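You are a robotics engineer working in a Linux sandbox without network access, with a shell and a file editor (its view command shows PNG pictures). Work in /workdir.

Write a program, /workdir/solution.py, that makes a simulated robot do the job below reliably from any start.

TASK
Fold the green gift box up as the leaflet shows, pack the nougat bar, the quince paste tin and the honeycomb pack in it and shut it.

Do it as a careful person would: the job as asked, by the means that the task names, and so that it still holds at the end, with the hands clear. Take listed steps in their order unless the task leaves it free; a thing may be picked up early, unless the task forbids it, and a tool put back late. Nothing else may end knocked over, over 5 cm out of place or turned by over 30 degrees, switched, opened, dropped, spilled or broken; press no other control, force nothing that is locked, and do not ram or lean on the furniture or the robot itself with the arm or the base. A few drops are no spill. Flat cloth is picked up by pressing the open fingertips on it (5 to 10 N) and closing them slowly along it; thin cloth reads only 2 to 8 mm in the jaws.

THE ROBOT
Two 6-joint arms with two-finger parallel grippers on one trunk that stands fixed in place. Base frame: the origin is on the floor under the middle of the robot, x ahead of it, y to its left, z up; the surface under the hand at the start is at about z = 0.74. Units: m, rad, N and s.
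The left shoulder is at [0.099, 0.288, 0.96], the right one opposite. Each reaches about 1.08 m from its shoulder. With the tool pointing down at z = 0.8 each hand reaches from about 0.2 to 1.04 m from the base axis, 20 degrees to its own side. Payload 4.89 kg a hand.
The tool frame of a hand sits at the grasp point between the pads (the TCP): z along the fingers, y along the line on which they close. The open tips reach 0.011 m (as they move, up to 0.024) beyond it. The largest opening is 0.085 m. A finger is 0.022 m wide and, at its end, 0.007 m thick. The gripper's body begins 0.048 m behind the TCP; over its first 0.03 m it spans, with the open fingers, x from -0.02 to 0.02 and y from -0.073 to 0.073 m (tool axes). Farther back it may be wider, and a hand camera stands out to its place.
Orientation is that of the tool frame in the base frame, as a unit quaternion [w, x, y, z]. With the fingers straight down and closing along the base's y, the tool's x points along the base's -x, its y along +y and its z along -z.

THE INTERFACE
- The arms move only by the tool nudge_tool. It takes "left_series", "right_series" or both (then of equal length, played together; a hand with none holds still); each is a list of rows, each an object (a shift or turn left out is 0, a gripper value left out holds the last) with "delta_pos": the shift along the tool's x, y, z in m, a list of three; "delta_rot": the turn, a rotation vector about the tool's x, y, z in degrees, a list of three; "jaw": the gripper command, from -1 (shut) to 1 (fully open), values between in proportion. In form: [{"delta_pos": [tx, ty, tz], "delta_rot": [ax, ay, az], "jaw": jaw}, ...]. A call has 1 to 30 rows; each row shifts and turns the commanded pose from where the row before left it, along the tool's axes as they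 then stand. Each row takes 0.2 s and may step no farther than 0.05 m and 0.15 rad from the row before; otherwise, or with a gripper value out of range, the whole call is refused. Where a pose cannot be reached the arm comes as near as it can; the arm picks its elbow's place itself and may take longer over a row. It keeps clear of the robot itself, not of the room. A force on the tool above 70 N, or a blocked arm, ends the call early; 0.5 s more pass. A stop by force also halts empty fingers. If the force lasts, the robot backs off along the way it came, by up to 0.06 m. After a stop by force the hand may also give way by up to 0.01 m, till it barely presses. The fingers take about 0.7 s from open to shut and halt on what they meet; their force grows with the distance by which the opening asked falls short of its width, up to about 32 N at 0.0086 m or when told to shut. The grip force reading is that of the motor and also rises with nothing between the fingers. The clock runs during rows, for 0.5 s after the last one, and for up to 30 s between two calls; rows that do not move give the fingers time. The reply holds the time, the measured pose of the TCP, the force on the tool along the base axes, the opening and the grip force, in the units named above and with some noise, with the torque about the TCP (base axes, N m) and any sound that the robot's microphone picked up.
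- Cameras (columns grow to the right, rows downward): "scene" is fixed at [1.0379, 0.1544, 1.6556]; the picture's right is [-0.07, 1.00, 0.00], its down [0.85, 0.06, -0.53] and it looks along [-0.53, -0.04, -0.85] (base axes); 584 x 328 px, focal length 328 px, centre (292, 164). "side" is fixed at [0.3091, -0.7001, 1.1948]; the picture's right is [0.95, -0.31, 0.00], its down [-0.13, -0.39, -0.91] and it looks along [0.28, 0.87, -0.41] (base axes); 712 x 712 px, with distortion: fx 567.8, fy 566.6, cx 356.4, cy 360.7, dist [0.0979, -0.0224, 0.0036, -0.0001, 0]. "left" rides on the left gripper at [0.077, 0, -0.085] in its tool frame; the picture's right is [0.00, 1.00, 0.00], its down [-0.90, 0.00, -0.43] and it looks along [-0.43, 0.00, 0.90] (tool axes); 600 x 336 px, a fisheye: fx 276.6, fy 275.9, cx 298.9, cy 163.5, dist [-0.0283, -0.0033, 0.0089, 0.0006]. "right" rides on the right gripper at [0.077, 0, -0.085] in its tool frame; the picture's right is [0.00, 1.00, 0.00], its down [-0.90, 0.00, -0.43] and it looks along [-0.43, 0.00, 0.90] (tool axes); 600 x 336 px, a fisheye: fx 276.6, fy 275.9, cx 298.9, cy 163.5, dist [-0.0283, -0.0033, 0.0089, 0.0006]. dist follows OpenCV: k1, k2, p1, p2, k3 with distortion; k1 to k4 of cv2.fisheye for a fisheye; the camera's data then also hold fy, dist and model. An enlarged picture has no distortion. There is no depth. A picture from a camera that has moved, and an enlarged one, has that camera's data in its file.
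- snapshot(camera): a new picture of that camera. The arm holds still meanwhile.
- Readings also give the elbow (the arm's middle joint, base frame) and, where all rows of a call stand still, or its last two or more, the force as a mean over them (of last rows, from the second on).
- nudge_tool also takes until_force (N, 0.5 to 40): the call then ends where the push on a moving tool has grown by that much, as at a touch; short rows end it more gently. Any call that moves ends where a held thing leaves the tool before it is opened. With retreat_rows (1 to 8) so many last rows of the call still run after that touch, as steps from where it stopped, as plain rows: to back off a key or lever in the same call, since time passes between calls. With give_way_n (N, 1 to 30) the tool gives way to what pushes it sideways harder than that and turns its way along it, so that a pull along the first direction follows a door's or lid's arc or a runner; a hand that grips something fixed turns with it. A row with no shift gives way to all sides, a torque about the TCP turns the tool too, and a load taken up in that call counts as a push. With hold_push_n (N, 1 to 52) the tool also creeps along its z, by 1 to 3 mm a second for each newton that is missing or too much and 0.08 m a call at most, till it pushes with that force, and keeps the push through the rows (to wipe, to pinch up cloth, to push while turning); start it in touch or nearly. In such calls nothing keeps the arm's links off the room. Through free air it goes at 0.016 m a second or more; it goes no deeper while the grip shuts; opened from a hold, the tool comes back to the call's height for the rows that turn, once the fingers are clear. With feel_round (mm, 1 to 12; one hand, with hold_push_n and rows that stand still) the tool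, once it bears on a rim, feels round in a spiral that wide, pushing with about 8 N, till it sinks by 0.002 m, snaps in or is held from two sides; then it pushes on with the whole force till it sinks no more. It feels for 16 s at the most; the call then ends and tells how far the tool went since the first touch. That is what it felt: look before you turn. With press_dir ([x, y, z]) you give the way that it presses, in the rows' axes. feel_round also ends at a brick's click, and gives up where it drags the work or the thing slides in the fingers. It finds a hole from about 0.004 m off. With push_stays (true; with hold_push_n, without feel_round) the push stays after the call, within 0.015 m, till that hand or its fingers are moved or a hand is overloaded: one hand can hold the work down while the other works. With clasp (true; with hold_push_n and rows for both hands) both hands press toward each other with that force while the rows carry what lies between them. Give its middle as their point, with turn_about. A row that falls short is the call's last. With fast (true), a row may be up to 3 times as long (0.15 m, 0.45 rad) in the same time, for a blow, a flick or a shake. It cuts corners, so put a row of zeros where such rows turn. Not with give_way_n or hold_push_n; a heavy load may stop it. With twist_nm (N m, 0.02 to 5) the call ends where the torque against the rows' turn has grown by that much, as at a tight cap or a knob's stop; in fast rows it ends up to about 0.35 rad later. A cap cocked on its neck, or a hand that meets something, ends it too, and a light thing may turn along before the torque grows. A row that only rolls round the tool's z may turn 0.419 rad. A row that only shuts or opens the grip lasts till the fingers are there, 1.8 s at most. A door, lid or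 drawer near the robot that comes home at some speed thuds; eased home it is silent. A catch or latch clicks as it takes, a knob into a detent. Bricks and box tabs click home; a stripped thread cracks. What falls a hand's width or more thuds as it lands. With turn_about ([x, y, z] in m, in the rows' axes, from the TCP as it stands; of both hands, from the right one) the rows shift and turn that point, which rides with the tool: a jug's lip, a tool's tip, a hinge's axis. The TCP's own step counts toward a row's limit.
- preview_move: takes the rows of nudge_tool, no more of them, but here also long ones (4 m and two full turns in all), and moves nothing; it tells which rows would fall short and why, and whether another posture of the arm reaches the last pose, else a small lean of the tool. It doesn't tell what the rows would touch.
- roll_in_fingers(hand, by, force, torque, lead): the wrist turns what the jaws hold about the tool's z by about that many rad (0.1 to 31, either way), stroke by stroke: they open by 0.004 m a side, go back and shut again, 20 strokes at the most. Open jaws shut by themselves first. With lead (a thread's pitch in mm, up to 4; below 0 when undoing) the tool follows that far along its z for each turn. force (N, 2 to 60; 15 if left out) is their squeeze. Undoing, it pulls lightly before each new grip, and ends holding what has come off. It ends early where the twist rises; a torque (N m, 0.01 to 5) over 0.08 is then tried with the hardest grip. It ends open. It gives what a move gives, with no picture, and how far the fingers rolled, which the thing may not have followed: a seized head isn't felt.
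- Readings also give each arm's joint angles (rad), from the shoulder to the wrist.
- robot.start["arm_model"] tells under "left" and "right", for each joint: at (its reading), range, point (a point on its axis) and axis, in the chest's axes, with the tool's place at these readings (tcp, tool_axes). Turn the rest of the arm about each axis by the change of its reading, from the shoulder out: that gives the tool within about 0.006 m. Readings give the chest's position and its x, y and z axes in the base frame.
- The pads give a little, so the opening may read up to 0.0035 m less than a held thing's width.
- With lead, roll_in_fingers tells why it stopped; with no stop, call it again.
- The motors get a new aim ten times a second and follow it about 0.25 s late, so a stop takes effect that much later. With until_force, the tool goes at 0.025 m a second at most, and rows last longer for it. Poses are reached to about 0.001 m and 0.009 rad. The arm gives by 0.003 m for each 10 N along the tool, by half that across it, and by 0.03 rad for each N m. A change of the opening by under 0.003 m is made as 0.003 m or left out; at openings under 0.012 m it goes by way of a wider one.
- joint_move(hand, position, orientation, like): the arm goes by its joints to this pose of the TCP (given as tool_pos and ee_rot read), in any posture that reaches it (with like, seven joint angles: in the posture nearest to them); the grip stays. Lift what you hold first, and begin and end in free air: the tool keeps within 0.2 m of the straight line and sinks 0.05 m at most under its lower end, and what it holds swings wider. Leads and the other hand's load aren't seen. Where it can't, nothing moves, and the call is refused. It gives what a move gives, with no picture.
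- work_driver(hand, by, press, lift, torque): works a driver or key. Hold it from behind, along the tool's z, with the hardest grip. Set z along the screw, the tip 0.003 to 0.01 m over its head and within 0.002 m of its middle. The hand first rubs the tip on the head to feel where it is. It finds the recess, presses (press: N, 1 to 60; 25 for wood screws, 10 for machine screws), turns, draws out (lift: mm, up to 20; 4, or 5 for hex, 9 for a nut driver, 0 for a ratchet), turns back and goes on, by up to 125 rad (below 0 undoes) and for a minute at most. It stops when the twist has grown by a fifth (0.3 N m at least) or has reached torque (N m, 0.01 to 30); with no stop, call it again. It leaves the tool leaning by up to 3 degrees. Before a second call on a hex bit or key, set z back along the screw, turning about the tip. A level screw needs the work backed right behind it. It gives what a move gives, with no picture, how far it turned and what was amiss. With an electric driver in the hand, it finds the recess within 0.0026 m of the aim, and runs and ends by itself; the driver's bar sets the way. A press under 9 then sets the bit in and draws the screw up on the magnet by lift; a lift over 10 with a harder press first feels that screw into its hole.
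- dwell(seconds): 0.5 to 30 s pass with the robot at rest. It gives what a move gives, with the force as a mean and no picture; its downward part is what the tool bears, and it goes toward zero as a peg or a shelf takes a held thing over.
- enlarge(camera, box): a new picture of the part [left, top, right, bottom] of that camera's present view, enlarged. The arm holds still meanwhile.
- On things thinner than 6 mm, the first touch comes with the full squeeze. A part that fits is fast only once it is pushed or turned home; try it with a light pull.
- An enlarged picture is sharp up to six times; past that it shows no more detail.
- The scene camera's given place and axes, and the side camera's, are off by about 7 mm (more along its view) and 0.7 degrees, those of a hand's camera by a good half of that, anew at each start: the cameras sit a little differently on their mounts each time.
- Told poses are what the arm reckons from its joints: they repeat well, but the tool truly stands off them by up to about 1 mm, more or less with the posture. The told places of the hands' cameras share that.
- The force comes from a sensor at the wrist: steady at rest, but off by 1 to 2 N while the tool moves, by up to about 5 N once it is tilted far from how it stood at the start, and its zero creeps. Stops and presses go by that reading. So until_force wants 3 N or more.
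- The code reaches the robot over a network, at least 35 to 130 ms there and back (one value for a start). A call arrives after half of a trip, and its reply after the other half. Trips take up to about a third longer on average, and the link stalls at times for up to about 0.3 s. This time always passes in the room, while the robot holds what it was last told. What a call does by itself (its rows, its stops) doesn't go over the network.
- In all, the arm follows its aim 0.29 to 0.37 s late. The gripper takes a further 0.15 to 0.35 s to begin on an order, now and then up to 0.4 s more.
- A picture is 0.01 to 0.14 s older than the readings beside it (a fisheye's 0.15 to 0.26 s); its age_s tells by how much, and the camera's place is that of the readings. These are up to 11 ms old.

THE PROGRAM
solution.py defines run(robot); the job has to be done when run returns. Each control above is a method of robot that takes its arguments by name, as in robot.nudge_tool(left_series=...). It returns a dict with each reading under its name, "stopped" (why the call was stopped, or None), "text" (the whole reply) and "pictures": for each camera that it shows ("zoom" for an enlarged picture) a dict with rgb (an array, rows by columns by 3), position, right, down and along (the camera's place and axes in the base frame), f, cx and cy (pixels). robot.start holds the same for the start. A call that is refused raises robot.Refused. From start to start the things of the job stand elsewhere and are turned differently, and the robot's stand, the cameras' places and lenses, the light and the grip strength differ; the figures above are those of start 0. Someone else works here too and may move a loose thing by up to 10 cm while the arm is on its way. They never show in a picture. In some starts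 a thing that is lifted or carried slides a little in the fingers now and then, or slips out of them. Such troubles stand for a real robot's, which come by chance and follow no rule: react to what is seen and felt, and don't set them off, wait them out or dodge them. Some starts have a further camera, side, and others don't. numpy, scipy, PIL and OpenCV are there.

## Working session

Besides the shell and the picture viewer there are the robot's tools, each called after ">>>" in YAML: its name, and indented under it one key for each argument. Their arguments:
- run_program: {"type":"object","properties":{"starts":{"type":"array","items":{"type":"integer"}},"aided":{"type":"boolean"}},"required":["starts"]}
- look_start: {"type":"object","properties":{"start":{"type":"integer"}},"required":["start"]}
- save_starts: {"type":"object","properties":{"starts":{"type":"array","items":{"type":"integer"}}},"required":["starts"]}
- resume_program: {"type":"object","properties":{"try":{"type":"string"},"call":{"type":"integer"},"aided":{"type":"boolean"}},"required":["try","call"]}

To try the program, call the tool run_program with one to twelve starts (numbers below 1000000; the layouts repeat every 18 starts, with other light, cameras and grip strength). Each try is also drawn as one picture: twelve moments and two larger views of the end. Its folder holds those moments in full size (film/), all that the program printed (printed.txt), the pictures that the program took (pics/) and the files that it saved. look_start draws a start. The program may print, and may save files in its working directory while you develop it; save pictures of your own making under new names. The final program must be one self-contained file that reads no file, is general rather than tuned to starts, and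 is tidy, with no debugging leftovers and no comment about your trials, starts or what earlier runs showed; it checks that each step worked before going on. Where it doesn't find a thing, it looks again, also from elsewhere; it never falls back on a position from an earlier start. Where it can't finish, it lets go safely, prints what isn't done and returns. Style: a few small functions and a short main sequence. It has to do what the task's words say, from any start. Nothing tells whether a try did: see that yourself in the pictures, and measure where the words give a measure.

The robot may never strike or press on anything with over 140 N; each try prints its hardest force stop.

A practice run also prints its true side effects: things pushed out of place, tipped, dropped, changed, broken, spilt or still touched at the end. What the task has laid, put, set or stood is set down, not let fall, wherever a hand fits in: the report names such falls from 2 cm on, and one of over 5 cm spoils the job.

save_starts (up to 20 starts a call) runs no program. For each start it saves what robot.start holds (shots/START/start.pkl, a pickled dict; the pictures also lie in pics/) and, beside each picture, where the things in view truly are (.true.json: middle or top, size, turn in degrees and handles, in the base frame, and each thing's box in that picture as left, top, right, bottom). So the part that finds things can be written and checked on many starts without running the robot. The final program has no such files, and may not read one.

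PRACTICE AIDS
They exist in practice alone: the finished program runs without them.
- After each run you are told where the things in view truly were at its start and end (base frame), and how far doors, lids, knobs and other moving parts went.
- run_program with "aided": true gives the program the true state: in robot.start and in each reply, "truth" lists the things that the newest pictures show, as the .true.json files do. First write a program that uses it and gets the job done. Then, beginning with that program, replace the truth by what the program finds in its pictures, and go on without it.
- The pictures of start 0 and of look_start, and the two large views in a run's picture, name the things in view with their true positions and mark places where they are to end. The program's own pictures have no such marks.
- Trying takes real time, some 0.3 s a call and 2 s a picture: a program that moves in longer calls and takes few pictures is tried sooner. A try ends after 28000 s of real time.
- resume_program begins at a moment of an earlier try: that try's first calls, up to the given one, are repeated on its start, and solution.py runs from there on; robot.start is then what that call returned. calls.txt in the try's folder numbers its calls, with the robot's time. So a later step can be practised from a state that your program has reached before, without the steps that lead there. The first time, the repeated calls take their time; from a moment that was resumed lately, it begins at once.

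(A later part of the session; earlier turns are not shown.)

```bash
cd /workdir; cat dev/src/a_motion.py dev/src/b_sight.py
```

```text
import re
from collections import defaultdict, namedtuple
from functools import partial

import cv2
import numpy as np
from scipy.optimize import least_squares
from scipy.spatial.transform import Rotation

LEFT, RIGHT = 1, -1                       # a hand, and the sign of y on its side
NAME = {LEFT: "left", RIGHT: "right"}
DOWN = np.diag([-1.0, 1.0, -1.0])         # fingers down, closing along y
TIP = 23.3                                # shut fingertips beyond the TCP
FULL = 85.0                               # largest opening
GIVE_ALONG, GIVE_ACROSS = 0.37, 0.18      # the arm's give in mm per newton

Pose = namedtuple("Pose", "tip axes gap")


class Trouble(Exception):
    """A step has not worked and cannot be put right."""


def sin(degrees):
    return np.sin(np.radians(degrees))


def cos(degrees):
    return np.cos(np.radians(degrees))


def turn(x=0.0, y=0.0, z=0.0):
    """The matrix of a rotation vector given in degrees."""
    return Rotation.from_rotvec([x, y, z], degrees=True).as_matrix()


def wrap(degrees, period=360.0):
    return (degrees + period / 2) % period - period / 2


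class Frame:
    """A place and heading on the table, with z up from its top."""

    def __init__(self, x, y, z, yaw=0.0):
        self.origin = np.array([x, y, z], float)
        self.yaw = yaw
        self.axes = turn(z=yaw)

    def world(self, points):
        return self.origin + np.asarray(points, float) @ self.axes.T

    def local(self, points):
        return (np.asarray(points, float) - self.origin) @ self.axes

    def distance(self, other):
        return np.linalg.norm(self.origin - other.origin)

    def moved(self, x=0.0, y=0.0, yaw=0.0):
        return Frame(*self.world([x, y, 0]), self.yaw + yaw)

    def pose(self, x, y, z, lean=(0, 0), spin=0, gap=0, finger=0):
        """Fingertips at x, y, z; the hand spun about the upright, then leant toward +x and +y."""
        axes = self.axes @ turn(-lean[1], lean[0]) @ turn(z=spin) @ DOWN
        return fingertip_at(self.world([x, y, z]), axes, gap, finger)


def fingertip_at(point, axes, gap, finger):
    """The pose with the point between the fingertips, or at the one on the +1 or -1 side of the tool's y."""
    reach = np.sqrt(57.5 ** 2 - (gap / 2 - 5.65) ** 2) - 34
    return Pose(point - axes @ [0, finger * (gap / 2 + 2.5), reach - TIP], axes, gap)


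def shifted(pose, by):
    return pose._replace(tip=pose.tip + by)


def raised(pose, height):
    return shifted(pose, np.array([0, 0, height]))


def backed(pose, distance):
    return shifted(pose, -distance * pose.axes[:, 2])


def swung(pose, point, axis, degrees):
    """The pose turned about a line."""
    matrix = turn(*degrees * np.asarray(axis))
    return Pose(point + matrix @ (pose.tip - point), matrix @ pose.axes, pose.gap)


def opened(pose, gap):
    return pose._replace(gap=gap)


class Arms:
    """Moves both hands through lists of poses and keeps the newest readings."""

    def __init__(self, robot):
        self.robot = robot
        self.reply = robot.start
        self.heard = ""
        self.left_over = {}
        self.mounts = defaultdict(lambda: np.zeros(6))     # what each camera's place and axes are off by
        self.edge = None                                   # the x of the table's near edge
        self.aim = {hand: self.pose(hand)._replace(gap=FULL) for hand in NAME}

    def read(self, hand, what):
        return np.array(self.reply[f"{NAME[hand]}_{what}"], float)

    def pose(self, hand):
        axes = Rotation.from_quat(np.roll(self.read(hand, "ee_rot"), -1)).as_matrix()
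        tip = 1000 * self.read(hand, "tool_pos") + TIP * axes[:, 2]
        return Pose(tip, axes, 1000 * float(self.read(hand, "width")))

    def force(self, hand):
        return self.read(hand, "mean force" if f"{NAME[hand]}_mean force" in self.reply else "force")

    def call(self, control, **arguments):
        self.reply = getattr(self.robot, control)(**arguments)
        self.heard += self.reply["text"]
        return self.reply

    def wait(self, seconds=0.5):
        self.call("dwell", seconds=seconds)

    def move(self, paths, step=45.0, **options):
        """Plays {hand: poses}, pose by pose together, at `step` mm a row; gives what stopped it, if anything."""
        tracks = {hand: [self.aim[hand]] for hand in paths}
        for index in range(max(map(len, paths.values()))):
            goals = {hand: path[min(index, len(path) - 1)] for hand, path in paths.items()}
            count = max(rows_needed(tracks[hand][-1], goals[hand], step) for hand in paths)
            for hand, goal in goals.items():
                start = tracks[hand][-1]
                tracks[hand] += [between(start, goal, k / count) for k in range(1, count + 1)]
        series = {NAME[hand] + "_series": list(map(row, track[:30], track[1:31])) for hand, track in tracks.items()}
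        stopped = self.call("nudge_tool", **series, **options)["stopped"]
        done = int(re.search(r"row (\d+)", stopped)[1]) if stopped and "row " in stopped else 30
        for hand, track in tracks.items():
            self.settle(hand, track[:done + 1][-1], stopped)
        self.left_over = {hand: track[done + (not stopped):] or track[-1:] for hand, track in tracks.items()}
        if stopped:
            for hand in set(NAME) - set(paths):
                self.left_over[hand] = [self.aim[hand]]
                self.settle(hand, self.aim[hand], stopped)
        if stopped or len(track) <= 31:
            return stopped
        return self.move(self.left_over, 48, **options)

    def settle(self, hand, aim, stopped):
        """Rows are relative, so the aim of a free or stopped hand is tied to its reading again."""
        now = self.pose(hand)
        if stopped or np.linalg.norm(self.force(hand)) < 6:
            if not stopped and np.linalg.norm(now.tip - aim.tip) > 5: dbg('OFF ' + NAME[hand] + str(now.tip - aim.tip))
            off = stopped or np.linalg.norm(turn_between(aim, now)) > 2
            aim = Pose(now.tip, now.axes if off else aim.axes, aim.gap)
        self.aim[hand] = aim

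    def go(self, paths, step=45.0):
        """As move, but goes on slowly after one jolt, or when card has slid out from between the fingers."""
        stopped, patience = self.move(paths, step), 5
        while stopped:
            dbg('STOP ' + stopped[:90])
            patience -= 1 if "left the tool" in stopped else 3
            if patience < 0:
                raise Trouble(f"a move was stopped: {stopped}")
            stopped = self.move(self.left_over, min(step, 10))


def let_go(arms, hand, gap):
    """Opens the jaws and gives them time; returns the hand's pose."""
    loose = opened(arms.aim[hand], gap)
    arms.go({hand: [loose] * 3})
    return loose


def centre(pose):
    return pose.tip - TIP * pose.axes[:, 2]


def turn_between(a, b):
    return Rotation.from_matrix(a.axes.T @ b.axes).as_rotvec(degrees=True)


def between(a, b, share):
    return Pose(a.tip + share * (b.tip - a.tip), a.axes @ turn(*share * turn_between(a, b)),
                a.gap + share * (b.gap - a.gap))


def rows_needed(a, b, step):
    return int(np.ceil(max(1, np.linalg.norm(b.tip - a.tip) / step, np.linalg.norm(turn_between(a, b)) / 8.4)))


def row(a, b):
    return {"delta_pos": (a.axes.T @ (centre(b) - centre(a)) / 1000).tolist(),
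            "delta_rot": turn_between(a, b).tolist(),
            "jaw": float(np.clip(2 * b.gap / FULL - 1, -1, 1))}


def pressing(pose, newtons):
    """The aim at which fingertips that touch at `pose` press straight down with that force."""
    along = pose.axes[:, 2]
    load = np.array([0, 0, -newtons])
    return shifted(pose, GIVE_ACROSS * load + (GIVE_ALONG - GIVE_ACROSS) * along * (along @ load))


TABLE = 740.0
ROOM = Frame(0, 0, TABLE)
SCENE = 0                                 # the fixed camera; a hand's camera goes by its hand
MOUNT_ERROR = np.array([4, 4, 4, 0.4, 0.4, 0.4])   # what a hand camera's place and axes may be off by

# The left half of the flat blank's outline, from the front wall round to the tuck flap.
OUTLINE = np.array([(-130.7, 0), (-130.7, 100), (-129, 109), (-126, 141), (-113, 166.5), (-66, 166.5), (-63.6, 180),
                    (-60.6, 242.5), (60.6, 242.5), (63.6, 180), (66, 166.5), (113, 166.5), (126, 141), (131, 103),
                    (143, 120), (160, 137), (200, 152.5), (235, 152.5), (256, 92), (297.5, 92), (313, 85.5),
                    (319.5, 70), (319.5, 0)])

Shape = namedtuple("Shape", "outline yaws edges")
Good = namedtuple("Good", "name colour length width")
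GOODS = (Good("nougat bar", "red", 150, 52), Good("quince paste tin", "yellow", 95, 55),
         Good("honeycomb pack", "white", 85, 55))


class View:
    """A picture with the place and lens of its camera; its colours are taken relative to the table's wood."""

    def __init__(self, picture, mount):
        self.lens, self.mount = picture, mount
        rgb = np.asarray(picture["rgb"], np.float32) + 4
        red, green, blue = np.moveaxis(rgb, -1, 0)
        brown = (1.15 * green < red) & (red < 1.6 * green) & (1.12 * blue < green) & (green < 1.7 * blue) & (red > 40)
        self.tones = np.float32(rgb / (np.median(rgb[brown], axis=0) if brown.sum() > 3000 else [125, 95, 71]))

    def camera(self):
        """The camera's place and axes, put right by the three shifts and three turns that its mount is off by."""
        axes = np.column_stack([self.lens[key] for key in ("right", "down", "along")])
        return 1000 * np.array(self.lens["position"]) + axes @ self.mount[:3], axes @ turn(*self.mount[3:])

    def sample(self, points):
        """The tones seen at a 2-d array of points; black outside the picture."""
        origin, axes = self.camera()
        x, y, z = np.moveaxis((points - origin) @ axes, -1, 0)
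        radius = np.hypot(x, y) + 1e-9
        angle, dist = np.arctan2(radius, z), self.lens.get("dist")
        if self.lens.get("model") == "fisheye":
            bent = angle * np.polyval([*dist[::-1], 1], angle ** 2)
        else:
            flat = np.tan(np.minimum(angle, 1.05))
            bent = flat if dist is None else flat * np.polyval([dist[1], dist[0], 1], flat ** 2)
        scale = np.where(angle < 1.05, bent / radius, 1e3)
        columns = self.lens["cx"] + self.lens["f"] * x * scale
        rows = self.lens["cy"] + self.lens.get("fy", self.lens["f"]) * y * scale
        return cv2.remap(self.tones, np.float32(columns), np.float32(rows), cv2.INTER_LINEAR)

    def shows(self, points):
        """For each colour, at which of the points it is seen."""
        red, green, blue = np.moveaxis(np.log(self.sample(points) + 0.01), -1, 0)
        warm, deep, lit = red - green, green - blue, green > -1.2
        return {"green": lit & (warm < -0.45) & (deep > -0.25),
                "wood": lit & (abs(warm) < 0.13) & (abs(deep) < 0.14) & (green < 0.38),
                "red": lit & (warm > 0.17) & (deep < 0.05),
                "yellow": lit & (warm > -0.3) & (deep + green / 2 > 0.34) & (deep > 0.05),
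                "white": (green > 0.4) & (warm > -0.42) & (deep < -0.12),
                "floor": (green > -0.5) & (-0.42 < warm) & (warm < -0.13) & (deep < -0.08)}


def look(arms, *cameras):
    """New views; the hands rest first, since a picture is older than the readings beside it."""
    arms.wait()
    names = [NAME.get(camera, "scene") for camera in cameras]
    return [View(arms.robot.snapshot(camera=name)["pictures"][name], arms.mounts[camera])
            for camera, name in zip(cameras, names)]


def grid(xs, ys, z):
    """Points of a level plane; rows run along x."""
    return np.stack(np.meshgrid(xs, ys, [TABLE + z], indexing="ij"), axis=-1)[:, :, 0].astype(float)


def search_box(views, shape):
    """The box's rough place: where its outline best covers green and is ringed by wood."""
    step, half = 4, 95
    xs, ys = np.arange(-100, 1400, step), np.arange(-900, 900, step)
    shown = [view.shows(grid(xs, ys, 3)) for view in views]
    green, wood = (sum(np.float32(each[colour]) for each in shown) for colour in ("green", "wood"))
    evidence = (green - wood) / np.maximum(green + wood, 1)
    best = (0, None)
    for yaw in shape.yaws:
        corners = np.int32(np.round(shape.outline @ turn(z=yaw)[:2, :2].T / step) + half)
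        area = cv2.fillPoly(np.zeros((2 * half + 1, 2 * half + 1), np.float32), [corners[:, ::-1]], 1)
        template = 2 * area - cv2.dilate(area, np.ones((15, 15)))
        _, score, _, (column, row) = cv2.minMaxLoc(cv2.matchTemplate(evidence, template, cv2.TM_CCORR))
        if score / abs(template).sum() > max(best[0], 0.45):
            best = (score / abs(template).sum(), Frame(xs[row + half], ys[column + half], TABLE, yaw))
    return best[1]


def edges(*lines, z=3.0):
    """Points along lines that have the card on their right, with the outward normals; both halves of the box."""
    found = []
    for line in lines:
        for start, end in zip(np.array(line[:-1], float), np.array(line[1:], float)):
            length = np.linalg.norm(end - start)
            along = (end - start) / length
            found += [[*(start + d * along), z, -along[1], along[0], 0] for d in np.arange(4, length - 3, 3)]
    return np.vstack([found, np.array(found) * [1, -1, 1, 1, -1, 1]]).reshape(-1, 2, 3)


FLAP_EDGES = edges(OUTLINE[6:8], [(-18, 242.5), (18, 242.5)], OUTLINE[8:10])
FLAT = Shape(np.vstack([OUTLINE, OUTLINE[::-1] * [1, -1]]), range(-180, 180, 3),
             np.vstack([FLAP_EDGES, edges([(-130.7, 20), OUTLINE[1]], [*OUTLINE[3:5], (-72, 166.5)],
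                                          [(72, 166.5), *OUTLINE[11:13]], OUTLINE[15:18], OUTLINE[21:])]))
BUILT = Shape(np.array([(-68, -110), (-68, 110), (68, 110), (68, -110)]), range(-45, 46, 3),
              edges([(-67.2, 10), (-67.2, 100)], [(-60, 108.8), (60, 108.8)], z=1.0))


def match_edges(view, box, model, reach):
    """The model's points at which the view shows green ending against wood, and the rays to those ends."""
    step, side = 0.5, 7
    offsets = np.arange(-reach - side * step, reach + side * step, step)
    points, normals = box.world(model[:, 0]), model[:, 1] @ box.axes.T
    tones = view.sample(points[:, None] + offsets[:, None] * normals[:, None])
    strips = np.lib.stride_tricks.sliding_window_view(tones, 2 * side + 1, axis=1)
    red, green = strips[:, :, 0], strips[:, :, 1]
    hue = (green - red) / (green + red + 0.1)
    fall = hue[..., :side].mean(axis=-1) - hue[..., -side:].mean(axis=-1)
    index = np.arange(len(model)), fall.argmax(axis=1)
    signal, hue = (green - red)[index], hue[index]
    inside, outside = signal[:, :2].mean(axis=1), signal[:, -2:].mean(axis=1)
    good = (hue[:, :2].min(axis=1) > 0.22) & (hue[:, -2:].max(axis=1) < 0.07) & (green[index].min(axis=1) > 0.3)
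    share = np.clip((signal - outside[:, None]) / np.maximum(inside - outside, 0.01)[:, None], 0, 1)
    ends = points + (offsets[index[1]] + step * (share.sum(axis=1) - 0.5))[:, None] * normals
    origin, axes = view.camera()
    return model[good], (ends[good] - origin) @ axes


def edge_misses(view, box, model, rays):
    """How far outside the model's edges the rays meet their level."""
    origin, axes = view.camera()
    rays = rays @ axes.T
    hits = origin + rays * ((TABLE + model[:, 0, 2] - origin[2]) / rays[:, 2])[:, None]
    return np.sum((box.local(hits) - model[:, 0]) * model[:, 1], axis=1)


def fit_box(views, box, model, mounts=()):
    """Moves the box, and any cameras' mounts that are given, till the edges agree; None where they don't."""
    def misses(values):
        for mount, error in zip(mounts, values[3:].reshape(-1, 6)):
            mount[:] = error
        found = [edge_misses(view, box.moved(*values[:3]), *match) for view, match in zip(views, matches)]
        return np.concatenate([*found, *(mount / MOUNT_ERROR for mount in mounts), values[:3] / 100])

    for reach, loss in ((16, "soft_l1"), (8, "soft_l1"), (4, "cauchy"), (3, "cauchy")):
        matches = [match_edges(view, box, model, reach) for view in views]
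        values = least_squares(misses, np.concatenate([np.zeros(3), *mounts]), loss=loss).x
        close = abs(misses(values)) < 1.2
        box = box.moved(*values[:3])
    normals = np.vstack([points[:, 1] for points, _ in matches])
    support = np.sum(normals[close[:len(normals)]] ** 2, axis=0)[:2]
    uncovered = sum(view.shows(box.world([model[:, 0] - 8 * model[:, 1]]))["wood"].sum() for view in views)
    note(f'fit {close[:len(normals)].sum()}/{len(normals)} {support} {uncovered}')
    return box if support.min() >= 6 and uncovered < 0.2 * support.sum() else None


def good_in(view, good, edge, near, level):
    """A good lying on that level: a patch of its colour, shape and size amid the table or the box."""
    step = 1.5
    low, high = ((250, -800), (1100, 800)) if near is None else (near.origin[:2] - 220, near.origin[:2] + 220)
    xs, ys = np.arange(max(low[0], edge + 3), high[0], step), np.arange(low[1], high[1], step)
    shown = view.shows(grid(xs, ys, level + 14))
    amid = shown["wood"] | shown["green"] | (level > 0)
    mask = cv2.morphologyEx(np.uint8(shown[good.colour]), cv2.MORPH_CLOSE, np.ones((3, 3), np.uint8))
    for contour in cv2.findContours(mask, cv2.RETR_EXTERNAL, cv2.CHAIN_APPROX_NONE)[0]:
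        (column, row), sides, angle = cv2.minAreaRect(contour)
        length, width = step * max(sides), step * min(sides)
        if not (-8 < length - good.length < 24 and -7 < width - good.width < 22):
            continue
        patch = cv2.drawContours(np.zeros_like(mask), [contour], 0, 1, -1)
        ring = cv2.dilate(patch, np.ones((17, 17), np.uint8)) > cv2.dilate(patch, np.ones((7, 7), np.uint8))
        if cv2.contourArea(contour) > 0.78 * sides[0] * sides[1] and amid[ring].mean() > 0.6:
            bias = near.yaw if near else 0
            yaw = bias + wrap(90 * (sides[0] > sides[1]) - angle - bias, 180)
            return Frame(xs[0] + step * row, ys[0] + step * column, TABLE + level, yaw)
    return None


def find_good(views, good, edge, near=None, level=0.0):
    """The good's place in the first of the views that shows it."""
    return next(filter(None, (good_in(view, good, edge, near, level) for view in views)), None)


def find_table_edge(views):
    """The x at which the floor gives way to the table's wood, as seen from over the table."""
    xs, found = np.arange(230, 720), []
    for view in views:
        x, y, _ = view.camera()[0]
        shown = view.shows(grid(xs, y + np.arange(-250, 250, 5), 0))
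        for floor, wood in zip(shown["floor"].T, shown["wood"].T):
            rise = np.convolve(wood * 1.0 - floor, np.repeat([1, -1], 25), "same")
            if rise.max() > 40 and xs[rise.argmax()] < x + 10:
                found.append(xs[rise.argmax()])
    return float(np.median(found)) if len(found) >= 20 else None


def patch(xs, ys, z=0.0):
    """Points that fill a level rectangle."""
    return [(x, y, z) for x in np.linspace(*xs, 9) for y in np.linspace(*ys, 9)]


def is_bare(view, points):
    """Whether table or floor, and none of the box, is seen at these points."""
    shown = view.shows(np.array([points], float))
    note(f'bare {(shown["wood"] | shown["floor"]).mean():.2f} green {shown["green"].mean():.2f}')
    return (shown["wood"] | shown["floor"]).mean() > 0.5 and shown["green"].mean() < 0.04


def search(arms, finder, what, views=()):
    """What the finder makes of the views at hand, or else of new ones from one place after another."""
    found = views and finder(views)
    for x, y in ((440, 230), (600, 420), (680, 200), (480, 480), (720, 480)):
        if not found:
            arms.go({hand: [above(arms, hand, 150), ROOM.pose(x, hand * y, 280)] for hand in NAME})
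            found = finder(look(arms, LEFT, RIGHT, SCENE))
    if not found:
        raise Trouble(f"{what} was not found")
    return found


def above(arms, hand, height):
    """The hand's pose, raised to that height over the table unless it is there already."""
    return raised(arms.aim[hand], max(0, TABLE + height - arms.aim[hand].tip[2]))


def locate(arms, box, shape, lookout, hands=(LEFT, RIGHT)):
    """The box's place as the hands see it from their lookouts; it is sought afresh if it has been moved."""
    for _ in range(3):
        arms.go({hand: [above(arms, hand, 100), lookout(box, hand)] for hand in hands})
        found = fit_box(look(arms, *hands), box, shape.edges)
        if found:
            return checked(found, 'locate')
        box = search(arms, partial(search_box, shape=shape), "the box")
    raise Trouble("the edges of the box could not be made out")


def survey(arms):
    """Finds the table's edge and the flat blank, and on the blank's edges how the hands' cameras are mounted."""
    views = [View(arms.robot.start["pictures"][NAME[hand]], arms.mounts[hand]) for hand in NAME]
    arms.go({hand: [ROOM.pose(440, hand * 230, 280)] for hand in NAME})
    views += look(arms, LEFT, RIGHT)
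    overview = views + look(arms, SCENE)
    for _ in range(3):
        box = search(arms, partial(search_box, shape=FLAT), "the box", overview)
        note(f'coarse {box.origin} {box.yaw}')
        for height, spin in ((200, -90), (120, 50)):
            middle = Frame(*box.world([40, 0, 0]))
            arms.go({hand: [middle.pose(0, hand * 170, height, spin=hand * spin)] for hand in NAME})
            views += look(arms, LEFT, RIGHT)
        box = fit_box(views, box, FLAT.edges, [arms.mounts[hand] for hand in NAME])
        note(f'mounts {arms.mounts[1]} {arms.mounts[-1]}')
        if box:
            arms.edge = search(arms, find_table_edge, "the table's edge", views)
            return checked(box, 'survey'), views[::-1] + overview[-1:]
        views, overview = [], []
    raise Trouble("the edges of the flat box could not be made out")
```

```bash
cd /workdir; cat dev/src/c_fold.py
```

```text
CARD, WALL = 3.0, 65.0
HALF_X, HALF_Y = 66.5, 108.3              # from the middle of the base to its creases
ROLL_Y, FLAP_Y = 175.0, 243.0             # the side flap's top fold and its edge, lying flat
DOUBLE_Y = 104.9                          # the middle of a finished side wall
PAD = 10.8                                # half the width of a finger


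def hold(arms, hand, box, x, y, lean=(0, 0), spin=0, via=(), force=22, others=None):
    """Pins the card to the table with one hand."""
    touch = box.pose(x, y, CARD + 6 * sin(np.hypot(*lean)), lean, spin)
    arms.go({hand: [*via, raised(touch, 10)], **(others or {})})
    arms.go({hand: [touch, pressing(touch, force)]}, step=10)


def over_flap(box, side):
    return box.pose(-5, side * 215, 120)


def inspect(arms, box, side):
    """The free hand looks at its side of the pinned box; gives the box's place and the view."""
    if np.linalg.norm(arms.aim[side].tip - over_flap(box, side).tip) > 10:
        arms.go({side: [above(arms, side, 100), over_flap(box, side)]})
    views = look(arms, side)
    return checked(fit_box(views, box, FLAP_EDGES) or box, 'inspect'), views[0]


def swing(hinge, angle, radius, behind, sense):
    """Distance and height of a point `behind` a flap that points along `sense` when flat."""
    return (hinge + sense * (radius * cos(angle) + behind * sin(angle)),
            CARD / 2 + radius * sin(angle) - behind * cos(angle))


def behind_flap(box, hinge, length, angle, lean, y, out=0.0):
    """The right hand's fingers, leaning toward the robot, behind the edge of a flap that points that way."""
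    edge = np.array(swing(hinge, angle, length + out, CARD / 2, -1))
    slope = max(angle, 90 - lean)
    x, z = edge - 14 * np.array([-cos(slope), sin(slope)]) - np.interp(angle, [40, 70], [10, 7]) * np.array([cos(lean), sin(lean)])
    return box.pose(x, y, z, (-lean, 0), 90)


def start_back_crease(arms, box):
    """With the back wall pinned, lifts all that lies before it by the overhanging front edge."""
    def pusher(angle, out=0):
        return behind_flap(box, HALF_X, 2 * HALF_X + WALL, angle, 34, -55, out)

    hold(arms, LEFT, box, 92, 30, (12, 15), via=[box.pose(92, 30, 110, (12, 15))],
         others={RIGHT: [raised(pusher(0, 18), 110), pusher(-2, 18)]})
    arms.go({RIGHT: [pusher(-2), pusher(0), pusher(4)] + [pusher(a) for a in (12, 23, 34, 45, 56, 68)]}, step=25)
    dbg('lifted')
    arms.go({RIGHT: [pusher(a) for a in (56, 44, 32, 22)]})
    touch = box.pose(28, 50, CARD + 2, (10, 18))
    arms.go({LEFT: [raised(arms.aim[LEFT], 20), raised(touch, 35)]})
    arms.go({LEFT: [raised(touch, 18), raised(touch, 5)], RIGHT: [pusher(6, 2), pusher(-2, 6)]}, step=25)
    arms.go({LEFT: [touch, pressing(touch, 27)], RIGHT: [pusher(-2, 12), pusher(-2, 18)]}, step=10)
    dbg('held')


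def raise_front_wall(arms, box):
    def pusher(angle, out=0):
        return behind_flap(box, -HALF_X, WALL, angle, np.interp(angle, [80, 170], [34, 12]), -45, out)

    for _ in range(3):
        arms.go({RIGHT: [raised(pusher(-5, 18), 100), pusher(-5, 18), pusher(-5)]}, step=30)
        arms.go({RIGHT: [pusher(a) for a in np.linspace(0, 120, 11)]}, step=16)
        arms.go({RIGHT: [pusher(a) for a in np.linspace(124, 164, 11)]})
        arms.wait(4)
        dbg('over')
        arms.go({RIGHT: [pusher(a) for a in np.linspace(150, 75, 5)] + [pusher(65, 35)]}, step=25)
        box, view = inspect(arms, box, RIGHT)
        if is_bare(view, box.world(patch((-112, -92), (-85, -50)))):
            return box
    raise Trouble("the front wall does not stand")


def make_room(arms, box):
    """The hand that pins the box draws it from the table's edge, if the arms would be cramped by the trunk there."""
    shift = np.array([520 - box.origin[0], 0, 0])
    if shift[0] < 10:
        return box
    arms.go({LEFT: [shifted(arms.aim[LEFT], shift)]}, step=10)
    return inspect(arms, Frame(*box.origin + shift, box.yaw), RIGHT)[0]


def lever(box, angle, y=-73):
    """The right hand's fingers behind the far end of the lid, which stands at that angle with the back wall."""
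    x, z = swing(HALF_X, angle, 212, np.interp(angle, [0, 90, 130], [36, 16, 12]), 1)
    return box.pose(x, y, max(z, 12), (0, -np.interp(angle, [30, 90, 130], [52, 42, 25])))


def raise_back_wall(arms, box):
    def on_wall(angle, radius, behind=9):
        x, z = swing(HALF_X, angle, radius, behind, 1)
        return box.pose(x, -45, z, (15, -12))

    hold(arms, LEFT, box, -15, 160, (0, 42), force=26,
         via=[raised(arms.aim[LEFT], 25), box.pose(15, 110, 35, (8, 30)), box.pose(0, 160, 30, (5, 38))],
         others={RIGHT: [box.pose(100, -235, 115, (0, -22))]})
    for _ in range(3):
        arms.go({RIGHT: [box.pose(200, -240, 100, (0, -45)), lever(box, 12, -150), lever(box, 12)]})
        arms.go({RIGHT: [lever(box, a) for a in range(20, 131, 10)] + [on_wall(132, 130), on_wall(132, 54)]}, step=40)
        arms.go({RIGHT: [on_wall(a, 54, 6) for a in (140, 148, 156, 162)]}, step=5)
        arms.wait(4)
        dbg('over')
        arms.go({RIGHT: [on_wall(150, 54), on_wall(135, 60), on_wall(130, 120), *(lever(box, a) for a in range(120, 69, -10)),
                         lever(box, 65, -150), box.pose(130, -230, 150, (0, -35))]}, step=35)
        dbg('released')
        if is_bare(*look(arms, SCENE), box.world(patch((170, 250), (-10, 70)))):
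            return
    raise Trouble("the back wall does not stand")


def fold_ear(arms, box, side, end):
    """The hand of that side sweeps the ear at that end round till it nearly lies against its wall."""
    def at(x, y, lean_x=-12, lean_y=30, z=12):
        return box.pose(end * x, side * y, z, (end * lean_x, side * lean_y))

    def behind(angle, radius):
        away = 14
        return at(HALF_X - radius * sin(angle) + away * cos(angle), 105 + radius * cos(angle) + away * sin(angle),
                  np.interp(angle, [0, 60, 150], [2, -6, -10]), np.interp(angle, [0, 90], [40, 47 if end > 0 else 35]))

    arms.go({side: [at(80, 240, 0, 35, 90), at(118, 200, 0, 38, 14), at(115, 150, 2, 40)]})
    arms.go({side: [behind(a, 45) for a in range(0, 151, 15)] + [behind(156, 45)]}, step=14)
    arms.wait(3)
    dbg('ear')
    arms.go({side: [behind(a, 45) for a in (135, 110, 85)] + [at(20, 150, -5, 40, 14), at(20, 200, 0, 35, 70)]}, step=25)


def fold_ears(arms, box, side):
    """Folds both ears of that side in while the other hand pins the box; gives the box's place."""
    take_over(arms, -side, box)
    for attempt in range(4):
        box, view = inspect(arms, box, side)
        ends = [end for end in (-1, 1) if attempt == 0 or not is_bare(view, box.world(patch((end * 80, end * 114), (side * 124, side * 160))))]
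        if not ends:
            return box
        for end in ends:
            fold_ear(arms, box, side, end)
    raise Trouble(f"the {NAME[side]} ears do not stay folded")


def take_over(arms, hand, box):
    """This hand pins the base while the other one leaves it."""
    lean = (-8, hand * 8)
    arms.go({hand: [above(arms, hand, 110), box.pose(-15, hand * 190, 120, lean)], -hand: [above(arms, -hand, 110)]})
    hold(arms, hand, box, -5, hand * 25, lean, via=[box.pose(-15, hand * 25, 110, lean)],
         others={-hand: [box.pose(-15, -hand * 210, 120, (-8, -hand * 15)), over_flap(box, -hand)]})


def right_back_wall(arms, box):
    """Folding the ears makes the back wall lean out; a push on the lid stands it up again."""
    arms.go({RIGHT: [box.pose(110, -235, 150, (0, -38)), lever(box, 64, -170), lever(box, 64)]})
    arms.go({RIGHT: [lever(box, a) for a in (76, 88, 100, 100, 88, 76)]}, step=25)
    arms.go({RIGHT: [lever(box, 72, -170), box.pose(60, -250, 150, (0, -30))]})
    dbg('righted')


def lift_side_flap(arms, box, side):
    """Bites on the edge of the flat side flap and bends its end up; gives the box's place as it was felt."""
    def lifter(angle, bite):
        y, z = swing(ROLL_Y, angle, FLAP_Y - ROLL_Y - bite, CARD / 2, 1)
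        return box.pose(-5, side * (y + PAD), max(z, 0.7), spin=-90 * side)

    arms.go({side: [raised(lifter(0, -12), 70), raised(lifter(0, -12), 12), raised(lifter(0, -10), 3), lifter(0, -8)]})
    free = arms.force(side)
    for bite in np.arange(0, 15, 2.0):
        arms.go({side: [lifter(0, bite)]}, step=5)
        push = side * (arms.force(side) - free) @ box.axes[:, 1]
        if push > 4.5:
            break
    else:
        raise Trouble(f"the edge of the {NAME[side]} flap was not felt")
    dbg(f'bite {bite} {push:.1f}')
    box = box.moved(y=box.local(arms.pose(side).tip)[1] - side * (FLAP_Y + PAD))
    arms.go({side: [lifter(a, 4.5) for a in (0, 0, 3, 8, 15, 25, 35, 45, 56, 68)] + [lifter(64, -25)]}, step=12)
    dbg('lifted')
    return box.moved(y=-side)


def at_side(box, side, y, z, lean=0, gap=0, x=-33, back=19):
    """A hand over that side wall, leaning outward and toward the robot; y and z are those of its inner fingertip."""
    axes = box.axes @ turn(-side * lean) @ turn(y=-back) @ DOWN
    return fingertip_at(box.world([x, side * y, z]), axes, gap, -side if gap else 0)


def roll_side_wall(arms, box, side):
    """Stands the outer wall up and rolls the inner wall down over the ears; ends pinching the three."""
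    def at(*place, **options):
        return at_side(box, side, *place, **options)

    ramp = ((275, 45, 50), (264, 9, 50), (240, 9, 50), (226, 29, 50), (208, 52, 47), (185, 75, 45), (150, 95, 45),
            (110, 104, 42), (75, 102, 35), (62, 90, 25), (59, 77, 20))
    arms.go({side: [at(*place, x=-5, back=0) for place in ramp]}, step=20)
    dbg('pass 1')
    arms.go({side: [at(66, 96, 28), at(120, 112, 40), at(175, 105, 46), at(222, 82, 46), at(212, 74, 46, 62)]}, step=30)
    arms.go({side: [at(*place, 62) for place in ((180, 81, 46), (155, 94, 45), (130, 102, 43), (102, 105, 41), (72, 103, 40))]}, step=14)
    dbg('upright')
    pinch = at(DOUBLE_Y, 36)
    arms.go({side: [at(61, 92, 31, 58), at(57, 77, 20, 54), at(65, 55, 8, 43.5), at(80, 40, 0, 28), opened(pinch, 20), opened(pinch, 13)]}, step=4.5)
    arms.go({side: [pinch] * 4})
    dbg(f'pinched {arms.pose(side).gap:.1f}')
    if not 6 < arms.pose(side).gap < 18:
        raise Trouble(f"the {NAME[side]} wall is not rolled over its ears")


def lock_side_wall(arms, box, side):
    """The other hand keeps the inner wall's foot in place while this one presses its tabs home from above."""
    def foot(y, z):
        return box.pose(-1, side * y, z, (-1, -side * 43))

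    def seat(y):
        arms.go({-side: [foot(y - 5, 10), foot(y, 10), foot(y, 7.1), pressing(foot(y, 7.1), 22)]}, step=5)
        dbg('foot')

    arms.heard = ""
    arms.go({-side: [raised(arms.aim[-side], 20), foot(40, 18), foot(85, 10.5)]})
    seat(99.5)
    loose = opened(at_side(box, side, DOUBLE_Y, 36), 19)
    arms.go({side: [loose, raised(loose, 48)]})
    box = checked(box.moved(y=box.local(arms.pose(-side).tip)[1] - side * 95.5), 'felt')
    top = at_side(box, side, 101.5, 74)
    arms.go({side: [raised(top, 12)]})
    for force in (38, 46, 54, 60):
        arms.go({side: [top, pressing(top, force), pressing(top, force)]}, step=4)
        dbg(f'top {force} z {arms.pose(side).tip[2]-740:.1f}')
        if "click" in arms.heard:
            break
        arms.go({side: [pressing(top, 14)]})
        seat(100 + (force - 38) / 6)
    else:
        raise Trouble(f"the tabs of the {NAME[side]} wall did not click home")
    arms.go({side: [raised(top, 16), at_side(box, side, 160, 130, 15)], -side: [foot(92, 14), foot(40, 60)]}, step=30)
    dbg('off')


def fold_box(arms, box):
    """Front and back wall, ears and side walls, in the leaflet's order; gives the box's place."""
    start_back_crease(arms, box)
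    box = make_room(arms, raise_front_wall(arms, box))
    raise_back_wall(arms, box)
    for side in (LEFT, RIGHT):
        box = fold_ears(arms, box, side)
    right_back_wall(arms, box)
    for side in (RIGHT, LEFT):
        if side == LEFT:
            take_over(arms, RIGHT, box)
        box = checked(lift_side_flap(arms, inspect(arms, box, side)[0], side), 'felt')
        roll_side_wall(arms, box, side)
        lock_side_wall(arms, box, side)
    return box
```

```bash
cd /workdir; cat dev/src/d_place.py dev/src/e_lid.py dev/src/z_main.py; cat dev/rep/r.py dev/rep/v5.py; ls runs/016_start9/pics | tail -20; ls runs
```

```text
THICK = 18.0                              # of each of the goods
SQUEEZE = 3.0                             # how much narrower than a good the jaws are told to close


def over(spot, height, gap):
    """The hand astride the short side of a good that lies at that spot."""
    return spot.pose(0, 0, height, gap=gap)


def holds(arms, hand, good):
    return 1.2 < arms.pose(hand).gap - (good.width - SQUEEZE) < 7


def sight(arms, good, spot):
    """Brings the nearer hand over the good, following it if it has been moved; gives the hand and the good's place."""
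    for _ in range(5):
        hand, level = LEFT if spot.origin[1] > 0 else RIGHT, spot.origin[2] - TABLE
        arms.go({hand: [above(arms, hand, 100), over(spot, 100, good.width + 20), over(spot, 65, good.width + 20)]})
        seen = find_good(look(arms, hand), good, arms.edge, spot, level)
        if seen and seen.distance(spot) < 25:
            return hand, seen_good(seen, good)
        if not seen:
            arms.go({hand: [over(spot, 220, good.width + 20)]})
            seen = search(arms, partial(find_good, good=good, edge=arms.edge), f"the {good.name}", look(arms, hand))
        spot = seen
    raise Trouble(f"the {good.name} could not be made out")


def grip(arms, hand, good, spot):
    """Comes down on the sighted good and grips it; tells whether it is held."""
    gap = good.width + (8 if spot.origin[2] > TABLE else 20)
    arms.go({hand: [over(spot, 40, gap), over(spot, 23, gap)]})
    if arms.move({hand: [over(spot, 3, gap)]}, until_force=5):
        return False
    arms.go({hand: [over(spot, 3, good.width - SQUEEZE)] * 2})
    dbg(f'taken {arms.pose(hand).gap:.1f} {arms.read(hand, "gripper_force"):.1f}')
    if holds(arms, hand, good):
        return True
    let_go(arms, hand, gap)
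    return False


def carry(arms, hand, good, way, place=None):
    """Takes the held good along (spot, height) pairs and sets it down at the place; tells whether it stayed held."""
    gap = good.width - SQUEEZE
    held = not arms.move({hand: [over(*point, gap) for point in way]}, step=35) and holds(arms, hand, good)
    dbg(f'carried {arms.pose(hand).gap:.1f} {held}')
    if held and place:
        arms.go({hand: [over(place, 16, gap)]}, step=25)
        arms.move({hand: [over(place, 2, gap)]}, until_force=4)
        dbg('set down')
    if place or not held:
        let_go(arms, hand, good.width + 7)
        arms.go({hand: [above(arms, hand, 100)]}, step=30)
    return held


def under(arms, hand):
    """The spot on the table below the hand."""
    tip, axes, _ = arms.aim[hand]
    return Frame(*tip[:2], TABLE, np.degrees(np.arctan2(-axes[1, 0], -axes[0, 0])))


def clear_table(arms, box, goal, views):
    """Lays aside the goods that are in the way of the blank or of the folding hands; gives the places of all."""
    def in_the_way(spot):
        corners = spot.world([(x * good.length / 2, y * good.width / 2, 0) for x in (-1, 0, 1) for y in (-1, 1)])
        depths = [cv2.pointPolygonTest(np.float32(FLAT.outline), place.local(corner)[:2], True)
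                  for place in route for corner in corners]
        return abs(corners[:, 1]).min() < 400 or max(depths) > -25

    def is_free(spot):
        points = spot.world([[(x, y, 0) for x in range(-90, 91, 15) for y in (-45, 0, 45)]])
        on_table = np.any([shown["wood"] | shown[good.colour] for shown in (view.shows(points) for view in views)], axis=0)
        return (all(spot.distance(spots[other]) > 130 for other in GOODS if other != good)
                and on_table.mean() > 0.95 and not in_the_way(spot))

    spots = {good: search(arms, partial(find_good, good=good, edge=arms.edge), f"the {good.name}", views) for good in GOODS}
    note('goods ' + ' '.join(f'{s.origin[:2]} {s.yaw:.0f}' for s in spots.values()))
    route = slide_route(box, goal)
    for good in sorted(GOODS, key=lambda each: -abs(spots[each].origin[1])):
        if not in_the_way(spots[good]):
            continue
        for _ in range(5):
            hand, spot = sight(arms, good, spots[good])
            spots[good] = spot
            if not in_the_way(spot):
                break
            slots = [Frame(x, hand * y, TABLE) for x in np.arange(goal.origin[0], 870, 30) for y in range(440, 600, 35)]
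            slot = next(filter(is_free, sorted(slots, key=spot.distance)), None)
            if not slot:
                raise Trouble(f"there is no room to lay the {good.name} aside")
            if grip(arms, hand, good, spot) and carry(arms, hand, good, [(spot, 28), (slot, 28)], slot):
                spots[good] = slot
                break
            spots[good] = under(arms, hand)
        else:
            raise Trouble(f"the {good.name} could not be laid aside")
    return spots


def slide_route(box, goal):
    """The blank's places on its way to the middle and then round; no flap wholly leaves the table, or it may catch."""
    start = wrap(box.yaw)
    turns = [Frame(*goal.origin + [95 * abs(sin(yaw)), 0, 0], yaw) for yaw in np.linspace(start, 0, 2 + int(abs(start) / 4))]
    shifts = np.linspace(box.origin, turns[0].origin, 2 + int(box.distance(turns[0]) / 20))
    return [Frame(*point, start) for point in shifts] + turns[1:]


def place_blank(arms, box, goal):
    """Both hands press lightly on the blank and slide it, turn by turn, till it lies at the goal."""
    def lookout(place, hand):
        return Frame(*place.origin).pose(0, hand * 190, 120)

    def touch(place, hand):
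        return Frame(*place.origin, place.yaw - midway).pose(0, hand * 115, CARD + 1.5, (0, hand * 15))

    for _ in range(8):
        box = locate(arms, box, FLAT, lookout)
        if box.distance(goal) < 6 and abs(wrap(box.yaw)) < 2:
            return box
        route = [place for place in slide_route(box, goal) if abs(wrap(place.yaw - box.yaw)) <= 64]
        box, midway = route[-1], (route[0].yaw + route[-1].yaw) / 2
        arms.go({hand: [raised(touch(route[0], hand), 12)] for hand in NAME})
        arms.go({hand: [pressing(touch(route[0], hand), 11)] for hand in NAME}, step=6)
        dbg('pressing')
        arms.go({hand: [pressing(touch(place, hand), 11) for place in route[1:]] for hand in NAME})
        dbg('slid')
        arms.go({hand: [raised(touch(box, hand), 12)] for hand in NAME}, step=8)
    raise Trouble("the flat box could not be slid to the table's edge")


def beside(box, hand):
    return box.pose(-50, hand * 205, 125)


def move_box(arms, box, goal):
    """The left hand takes the open box by its wall and slides it to where the hands have room to shut it."""
    def astride_wall(place, z, gap):
        return opened(place.pose(-12, DOUBLE_Y, z, (-12, 0)), gap)

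    for _ in range(3):
        box = locate(arms, box, BUILT, beside)
        if box.distance(goal) < 20 and abs(box.yaw - goal.yaw) < 4:
            return box
        arms.go({LEFT: [astride_wall(box, 95, 36), astride_wall(box, 48, 36)] + [astride_wall(box, 48, 7)] * 3,
                 RIGHT: [box.pose(-50, -300, 140)]})
        dbg(f'wall pinched {arms.pose(LEFT).gap:.1f}')
        arms.go({LEFT: [astride_wall(goal, 48, 7)]}, step=25)
        let_go(arms, LEFT, 30)
        box = goal
    raise Trouble("the box could not be slid into place")


def pack(arms, box, good, spot, layer):
    """Lays the good across the middle of the box, on those that are in it; gives the box's place."""
    level = CARD + layer * THICK
    for _ in range(5):
        hand, spot = sight(arms, good, spot)
        way = [(spot, 28), (box.moved(-45, hand * 300, -hand * 60), 28)] if spot.origin[2] == TABLE else [(spot, 95 - level)]
        if grip(arms, hand, good, spot) and carry(arms, hand, good, way):
            box = locate(arms, box, BUILT, beside, [-hand])
            place = Frame(*box.world([-3, 0, level]), box.yaw - hand * 90)
            if spot.origin[2] == TABLE:
                way = [(box.moved(-45, hand * 225, -hand * 90), 92), (box.moved(-25, hand * 60, -hand * 90), 92)]
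            carry(arms, hand, good, [*way, (place, 88 - level)], place)
        spot = under(arms, hand)
        if abs(box.local(spot.origin)[1]) < 200:
            arms.go({hand: [shifted(above(arms, hand, 115), box.axes @ [-35, hand * 50, 0]), beside(box, hand)]})
            packed = find_good(look(arms, hand, -hand), good, arms.edge, box.moved(yaw=-hand * 90), level)
            note(f'packed {packed and (box.local(packed.origin), packed.yaw)}')
            if packed and np.all(abs(box.local(packed.origin)[:2]) < 18) and abs(wrap(packed.yaw - box.yaw, 180)) > 78:
                return box
            if packed and np.all(abs(box.local(packed.origin)[:2]) < (HALF_X, HALF_Y)):
                spot = packed
    raise Trouble(f"the {good.name} could not be laid in the box")
LID_HINGE = np.array([68.5, 0.0, 66.5])   # the crease between back wall and lid
LID, WING_Y = 129.8, 97.4                 # the lid's length, and where its wings join it
WINGS_IN = 38                             # the lid's angle at which its wings are well inside the walls


def on_lid(box, angle, along, below=0.0, y=0.0):
    """A point of the lid, which has come down from upright by that angle."""
    return box.world(LID_HINGE + turn(y=-angle) @ [-below, y, along])


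def pin_wall(arms, box, x, via=(), others=None):
    """The left hand holds the box down by the top of its left wall."""
    touch = box.pose(x, 115, 68.5, (0, 12), -90)
    arms.go({LEFT: [*via, backed(touch, 60), raised(touch, 9)], **(others or {})})
    arms.go({LEFT: [touch, pressing(touch, 22)]}, step=8)
    dbg('pinned')


def check_pinch(arms, hand, what):
    if not 1.2 < arms.pose(hand).gap < 6:
        raise Trouble(f"{what} is not between the fingers")


def crease_tuck(arms, box):
    """Pinches the tuck flap of the upright lid and bends it so far that it stays half folded."""
    def holding(fold):
        grip = Pose(on_lid(box, 0, LID + 26, y=-30), box.pose(0, 0, 0, spin=90).axes, 0)
        grip = swung(grip, on_lid(box, 0, LID), box.axes[:, 1], -fold)
        return swung(grip, on_lid(box, 0, 0), box.axes[:, 1], np.interp(fold, [50, 96], [2, 10]))

    pin_wall(arms, box, -15, others={RIGHT: [box.pose(-20, -190, 240, spin=45, gap=50), box.pose(50, -110, 290, spin=80, gap=70)]})
    arms.go({RIGHT: [raised(opened(holding(0), 70), 60), opened(holding(0), 70)]})
    arms.go({RIGHT: [holding(0)] * 3})
    dbg(f'tuck pinched {arms.pose(RIGHT).gap:.1f}')
    check_pinch(arms, RIGHT, "the tuck flap")
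    arms.go({RIGHT: [holding(fold) for fold in range(8, 97, 8)]})
    arms.wait(3)
    dbg(f'tuck bent {arms.pose(RIGHT).gap:.1f}')
    arms.go({RIGHT: [holding(fold) for fold in range(88, 55, -8)]})
    loose = backed(let_go(arms, RIGHT, 30), 55)
    arms.go({RIGHT: [loose, shifted(loose, box.axes @ [0, -150, 0])], LEFT: [raised(arms.aim[LEFT], 20), box.pose(-15, 200, 170, (0, 25), -90)]})
    dbg('released')


def enter_wings(arms, box):
    """Both hands pinch a wing, fold it in and bring the lid down till the wings are between the side walls."""
    def holding(side, fold=0, angle=-2):
        grip = Pose(on_lid(box, 0, 72, y=side * (WING_Y + 33)), box.pose(0, 0, 0, (0, side * 34), -90 * side).axes, 0)
        grip = swung(grip, on_lid(box, 0, 0, y=side * WING_Y), [0, 0, side], fold)
        return swung(grip, on_lid(box, 0, 0), box.axes[:, 1], -angle)

    arms.go({side: [backed(opened(holding(side), 50), 70), opened(holding(side), 50)] for side in NAME})
    arms.go({side: [holding(side)] * 3 for side in NAME})
    dbg(f'wings pinched {arms.pose(RIGHT).gap:.1f} {arms.pose(LEFT).gap:.1f}')
    arms.go({side: [holding(side, fold) for fold in range(8, 97, 8)] for side in NAME})
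    dbg(f'wings folded {arms.pose(RIGHT).gap:.1f} {arms.pose(LEFT).gap:.1f}')
    for side in NAME:
        check_pinch(arms, side, f"the lid's {NAME[side]} wing")
    arms.go({side: [holding(side, 96, angle) for angle in range(2, WINGS_IN + 1, 4)] for side in NAME})
    dbg('wings in')


def on_tuck(box, angle, fold, radius):
    """A point on the outer face of the tuck flap."""
    face = CARD / 2
    return on_lid(box, angle, LID + radius * cos(fold) + face * sin(fold), radius * sin(fold) - face * cos(fold), -30)


def astride(box, angle, fold, radius=46, along=106):
    """The right hand with one fingertip on the lid and the other on its tuck flap."""
    rear, front = on_lid(box, angle, along, -CARD / 2, -30), on_tuck(box, angle, fold, radius)
    x, _, z = (rear - front) @ box.axes
    axes = box.pose(0, 0, 0, (-np.degrees(np.arctan2(z, x)), 0), 90).axes
    return fingertip_at((rear + front) / 2, axes, np.hypot(x, z) - 2, 0)


def leave_wing(arms, box, hand):
    clear = backed(let_go(arms, hand, 16), 50)
    arms.go({hand: [clear, box.pose(-50, hand * 200, 190, (-25, hand * 15), -45 * hand)]})


def tuck_in(arms, box):
    """The right hand, astride the lid, guides the tuck flap in behind the front wall and presses the lid home."""
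    def pusher(angle, lift=0.0):
        return fingertip_at(on_lid(box, angle, 104, -CARD / 2 - lift, -30), box.pose(0, 0, 0, spin=90).axes, 80, -1)

    steps = [(WINGS_IN + fold / 5 - 10, fold) for fold in range(60, 111, 10)]
    steps += [(56, 114), (62, 114, 44, 100), (66, 113, 39, 98), (70, 111, 32, 98), (74, 108, 25, 100)]
    pin_wall(arms, box, 30)
    arms.go({RIGHT: [astride(box, *step) for step in steps]}, step=6)
    dbg('tuck in')
    arms.go({RIGHT: [pusher(75)]})
    arms.go({RIGHT: [pusher(angle) for angle in (80, 85, 88)] + [pressing(pusher(88), 14)] * 2}, step=4)
    dbg('pressed')
    arms.go({RIGHT: [pusher(88, 10), pusher(88, 90)], LEFT: [raised(arms.aim[LEFT], 15), raised(arms.aim[LEFT], 90)]}, step=20)
    arms.wait(2)
    dbg('shut')


def is_shut(arms, box):
    """Whether the hands, from beside the box, see nothing of it stand up over the far side wall."""
    return all(is_bare(view, box.world(patch((-62, 20), (-hand * 112, -hand * 140), 76)))
               for hand, view in zip(NAME, look(arms, *NAME)))


def shut_box(arms, box):
    box = locate(arms, box, BUILT, beside)
    crease_tuck(arms, box)
    enter_wings(arms, box)
    leave_wing(arms, box, RIGHT)
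    for attempt in range(3):
        start = astride(box, WINGS_IN, 50)
        arms.go({RIGHT: [above(arms, RIGHT, 190), shifted(start, box.axes @ [0, -110, 50]), raised(start, 40), raised(start, 10)]})
        arms.go({RIGHT: [start]}, step=6)
        dbg('on lid')
        if attempt == 0:
            leave_wing(arms, box, LEFT)
        tuck_in(arms, box)
        box = locate(arms, box, BUILT, beside)
        if is_shut(arms, box):
            return
    raise Trouble("the lid does not stay down")
def withdraw(arms):
    """Sets down what is held, lets go and lifts both hands clear."""
    for hand in NAME:
        pose = arms.aim[hand]
        if 40 < pose.gap < arms.pose(hand).gap - 1.2:
            arms.move({hand: [raised(pose, TABLE + 2 - pose.tip[2])]}, until_force=4)
        loose = opened(arms.aim[hand], min(FULL, arms.pose(hand).gap + 8))
        arms.move({hand: [loose] * 3 + [backed(loose, 30), raised(backed(loose, 30), 70)]}, step=15)


def run(robot):
    arms = Arms(robot)
    begin(arms)
    to_do = ["fold the box", *(f"pack the {good.name}" for good in GOODS), "shut the box"]
    try:
        box, views = survey(arms)
        note(f'edge {arms.edge}')
        at_edge = Frame(np.clip(460, arms.edge + 97, arms.edge + 106), 0, TABLE)
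        spots = clear_table(arms, box, at_edge, views)
        box = fold_box(arms, place_blank(arms, box, at_edge))
        to_do.pop(0)
        box = move_box(arms, box, Frame(max(at_edge.origin[0], 620), 0, TABLE))
        for layer, good in enumerate(GOODS):
            box = pack(arms, box, good, spots[good], layer)
            to_do.pop(0)
        shut_box(arms, box)
        print("The box is folded, packed and shut.")
    except (Trouble, robot.Refused) as trouble:
        print(f"Stopped because {trouble}. Not done: {', '.join(to_do)}.")
        withdraw(arms)
from v import *
import re,os
G['note']=lambda *a:None
def views(run):
    d=f'/workdir/runs/{run}'; txt=open(d+'/printed.txt').read(); m=re.search(r'mounts \[(.*?)\] \[(.*?)\]',txt)
    mounts={'left':np.array(m[1].split(),float),'right':np.array(m[2].split(),float)} if m else {}
    V={}
    for f in sorted(glob.glob(d+'/pics/*.png'),key=lambda f:(int(os.path.basename(f).split('_')[0]),f)):
        k=os.path.basename(f)[:-4]; c=k.split('_')[1]; j=f[:-4]+'.json'
        if not os.path.exists(j): j=f'{d}/pics/000_{c}.json'
        p=json.load(open(j)); p['rgb']=cv2.imread(f)[:,:,::-1]; V[k]=M.View(p,mounts.setdefault(c,np.zeros(6)))
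    return V,mounts
from r import *
import sys
def patch(x0,x1,y0,y1): return np.array([(x,y,0) for x in np.arange(x0,x1+1,4) for y in np.arange(y0,y1+1,4)],float)
tiles=[]
for s in (0,2,5,9,11,14):
    run=f'016_start{s}'; V,_=views(run); txt=open(f'/workdir/runs/{run}/printed.txt').read()
    ins=re.findall(r'inspect at \[\s*(\S+)\s+(\S+?)\s*\] (\S+)',txt)
    calls=[l.split() for l in open(f'/workdir/runs/{run}/calls.txt')]
    t0=float(re.search(r'\[(\d+)s\] held',txt)[1]); snaps=[float(c[1]) for c in calls if c[3]=='snapshot']
    keys=[k for k in V if not k.startswith('000') and 'zoom' not in k]
    keys=[k for k,t in zip(keys,snaps) if t>t0][:5]
    for k,(x,y,a),tag in zip(keys,ins,('front wall','L before','L after','R before','R after')):
        box=M.Frame(float(x),float(y),740,float(a)); side=1 if 'left' in k else -1; out=[]
        for nm,P in (('fw',patch(-110,-90,50,90)),('fe',patch(-112,-78,120,160)),('be',patch(82,118,128,160))):
            sh=V[k].shows(box.world(P*[1,side,1])[None]); out.append(f"{nm} bare {(sh['wood']|sh['floor']).mean():.2f} green {sh['green'].mean():.2f}")
        print(s,k,tag,' | '.join(out))
        if s in (0,9):
            g=np.stack(np.meshgrid(np.arange(200,-170,-1.5),np.arange(260,-20,-1.5)*side,[0],indexing='ij'),-1)[:,:,0]
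            im=np.clip(V[k].sample(box.world(g))*[125,95,71],0,255).astype(np.uint8).copy()
            for x0,x1,y0,y1 in((-110,-90,50,90),(-112,-78,120,160),(82,118,128,160)): cv2.rectangle(im,(int((260-y0)/1.5),int((200-x0)/1.5)),(int((260-y1)/1.5),int((200-x1)/1.5)),(255,0,255),1)
            tiles.append(im)
cv2.imwrite('/workdir/pics/z.png',np.vstack([np.hstack(tiles[:5]),np.hstack(tiles[5:10])])[:,:,::-1])
256_left.json
256_left.png
257_right.json
257_right.png
261_left.json
261_left.png
268_right.json
268_right.png
277_left.json
277_left.png
278_right.json
278_right.png
281_left.json
281_left.png
282_right.json
282_right.png
313_left.json
313_left.png
314_right.json
314_right.png
002_start0
003_start0
004_start0
005_start0
006_start0
007_start0
007_start11
008_start0
008_start1
008_start11
008_start15
008_start3
008_start33
008_start7
009_start0
009_start11
010_start11
010_start2
010_start4
010_start9
011_start11
012_start11
013_start11
014_start0
014_start13
014_start14
014_start2
014_start5
014_start9
015_start0
015_start13
015_start14
015_start2
015_start5
015_start9
016_start0
016_start11
016_start13
016_start14
016_start2
016_start5
016_start6
016_start9
017_start2
```

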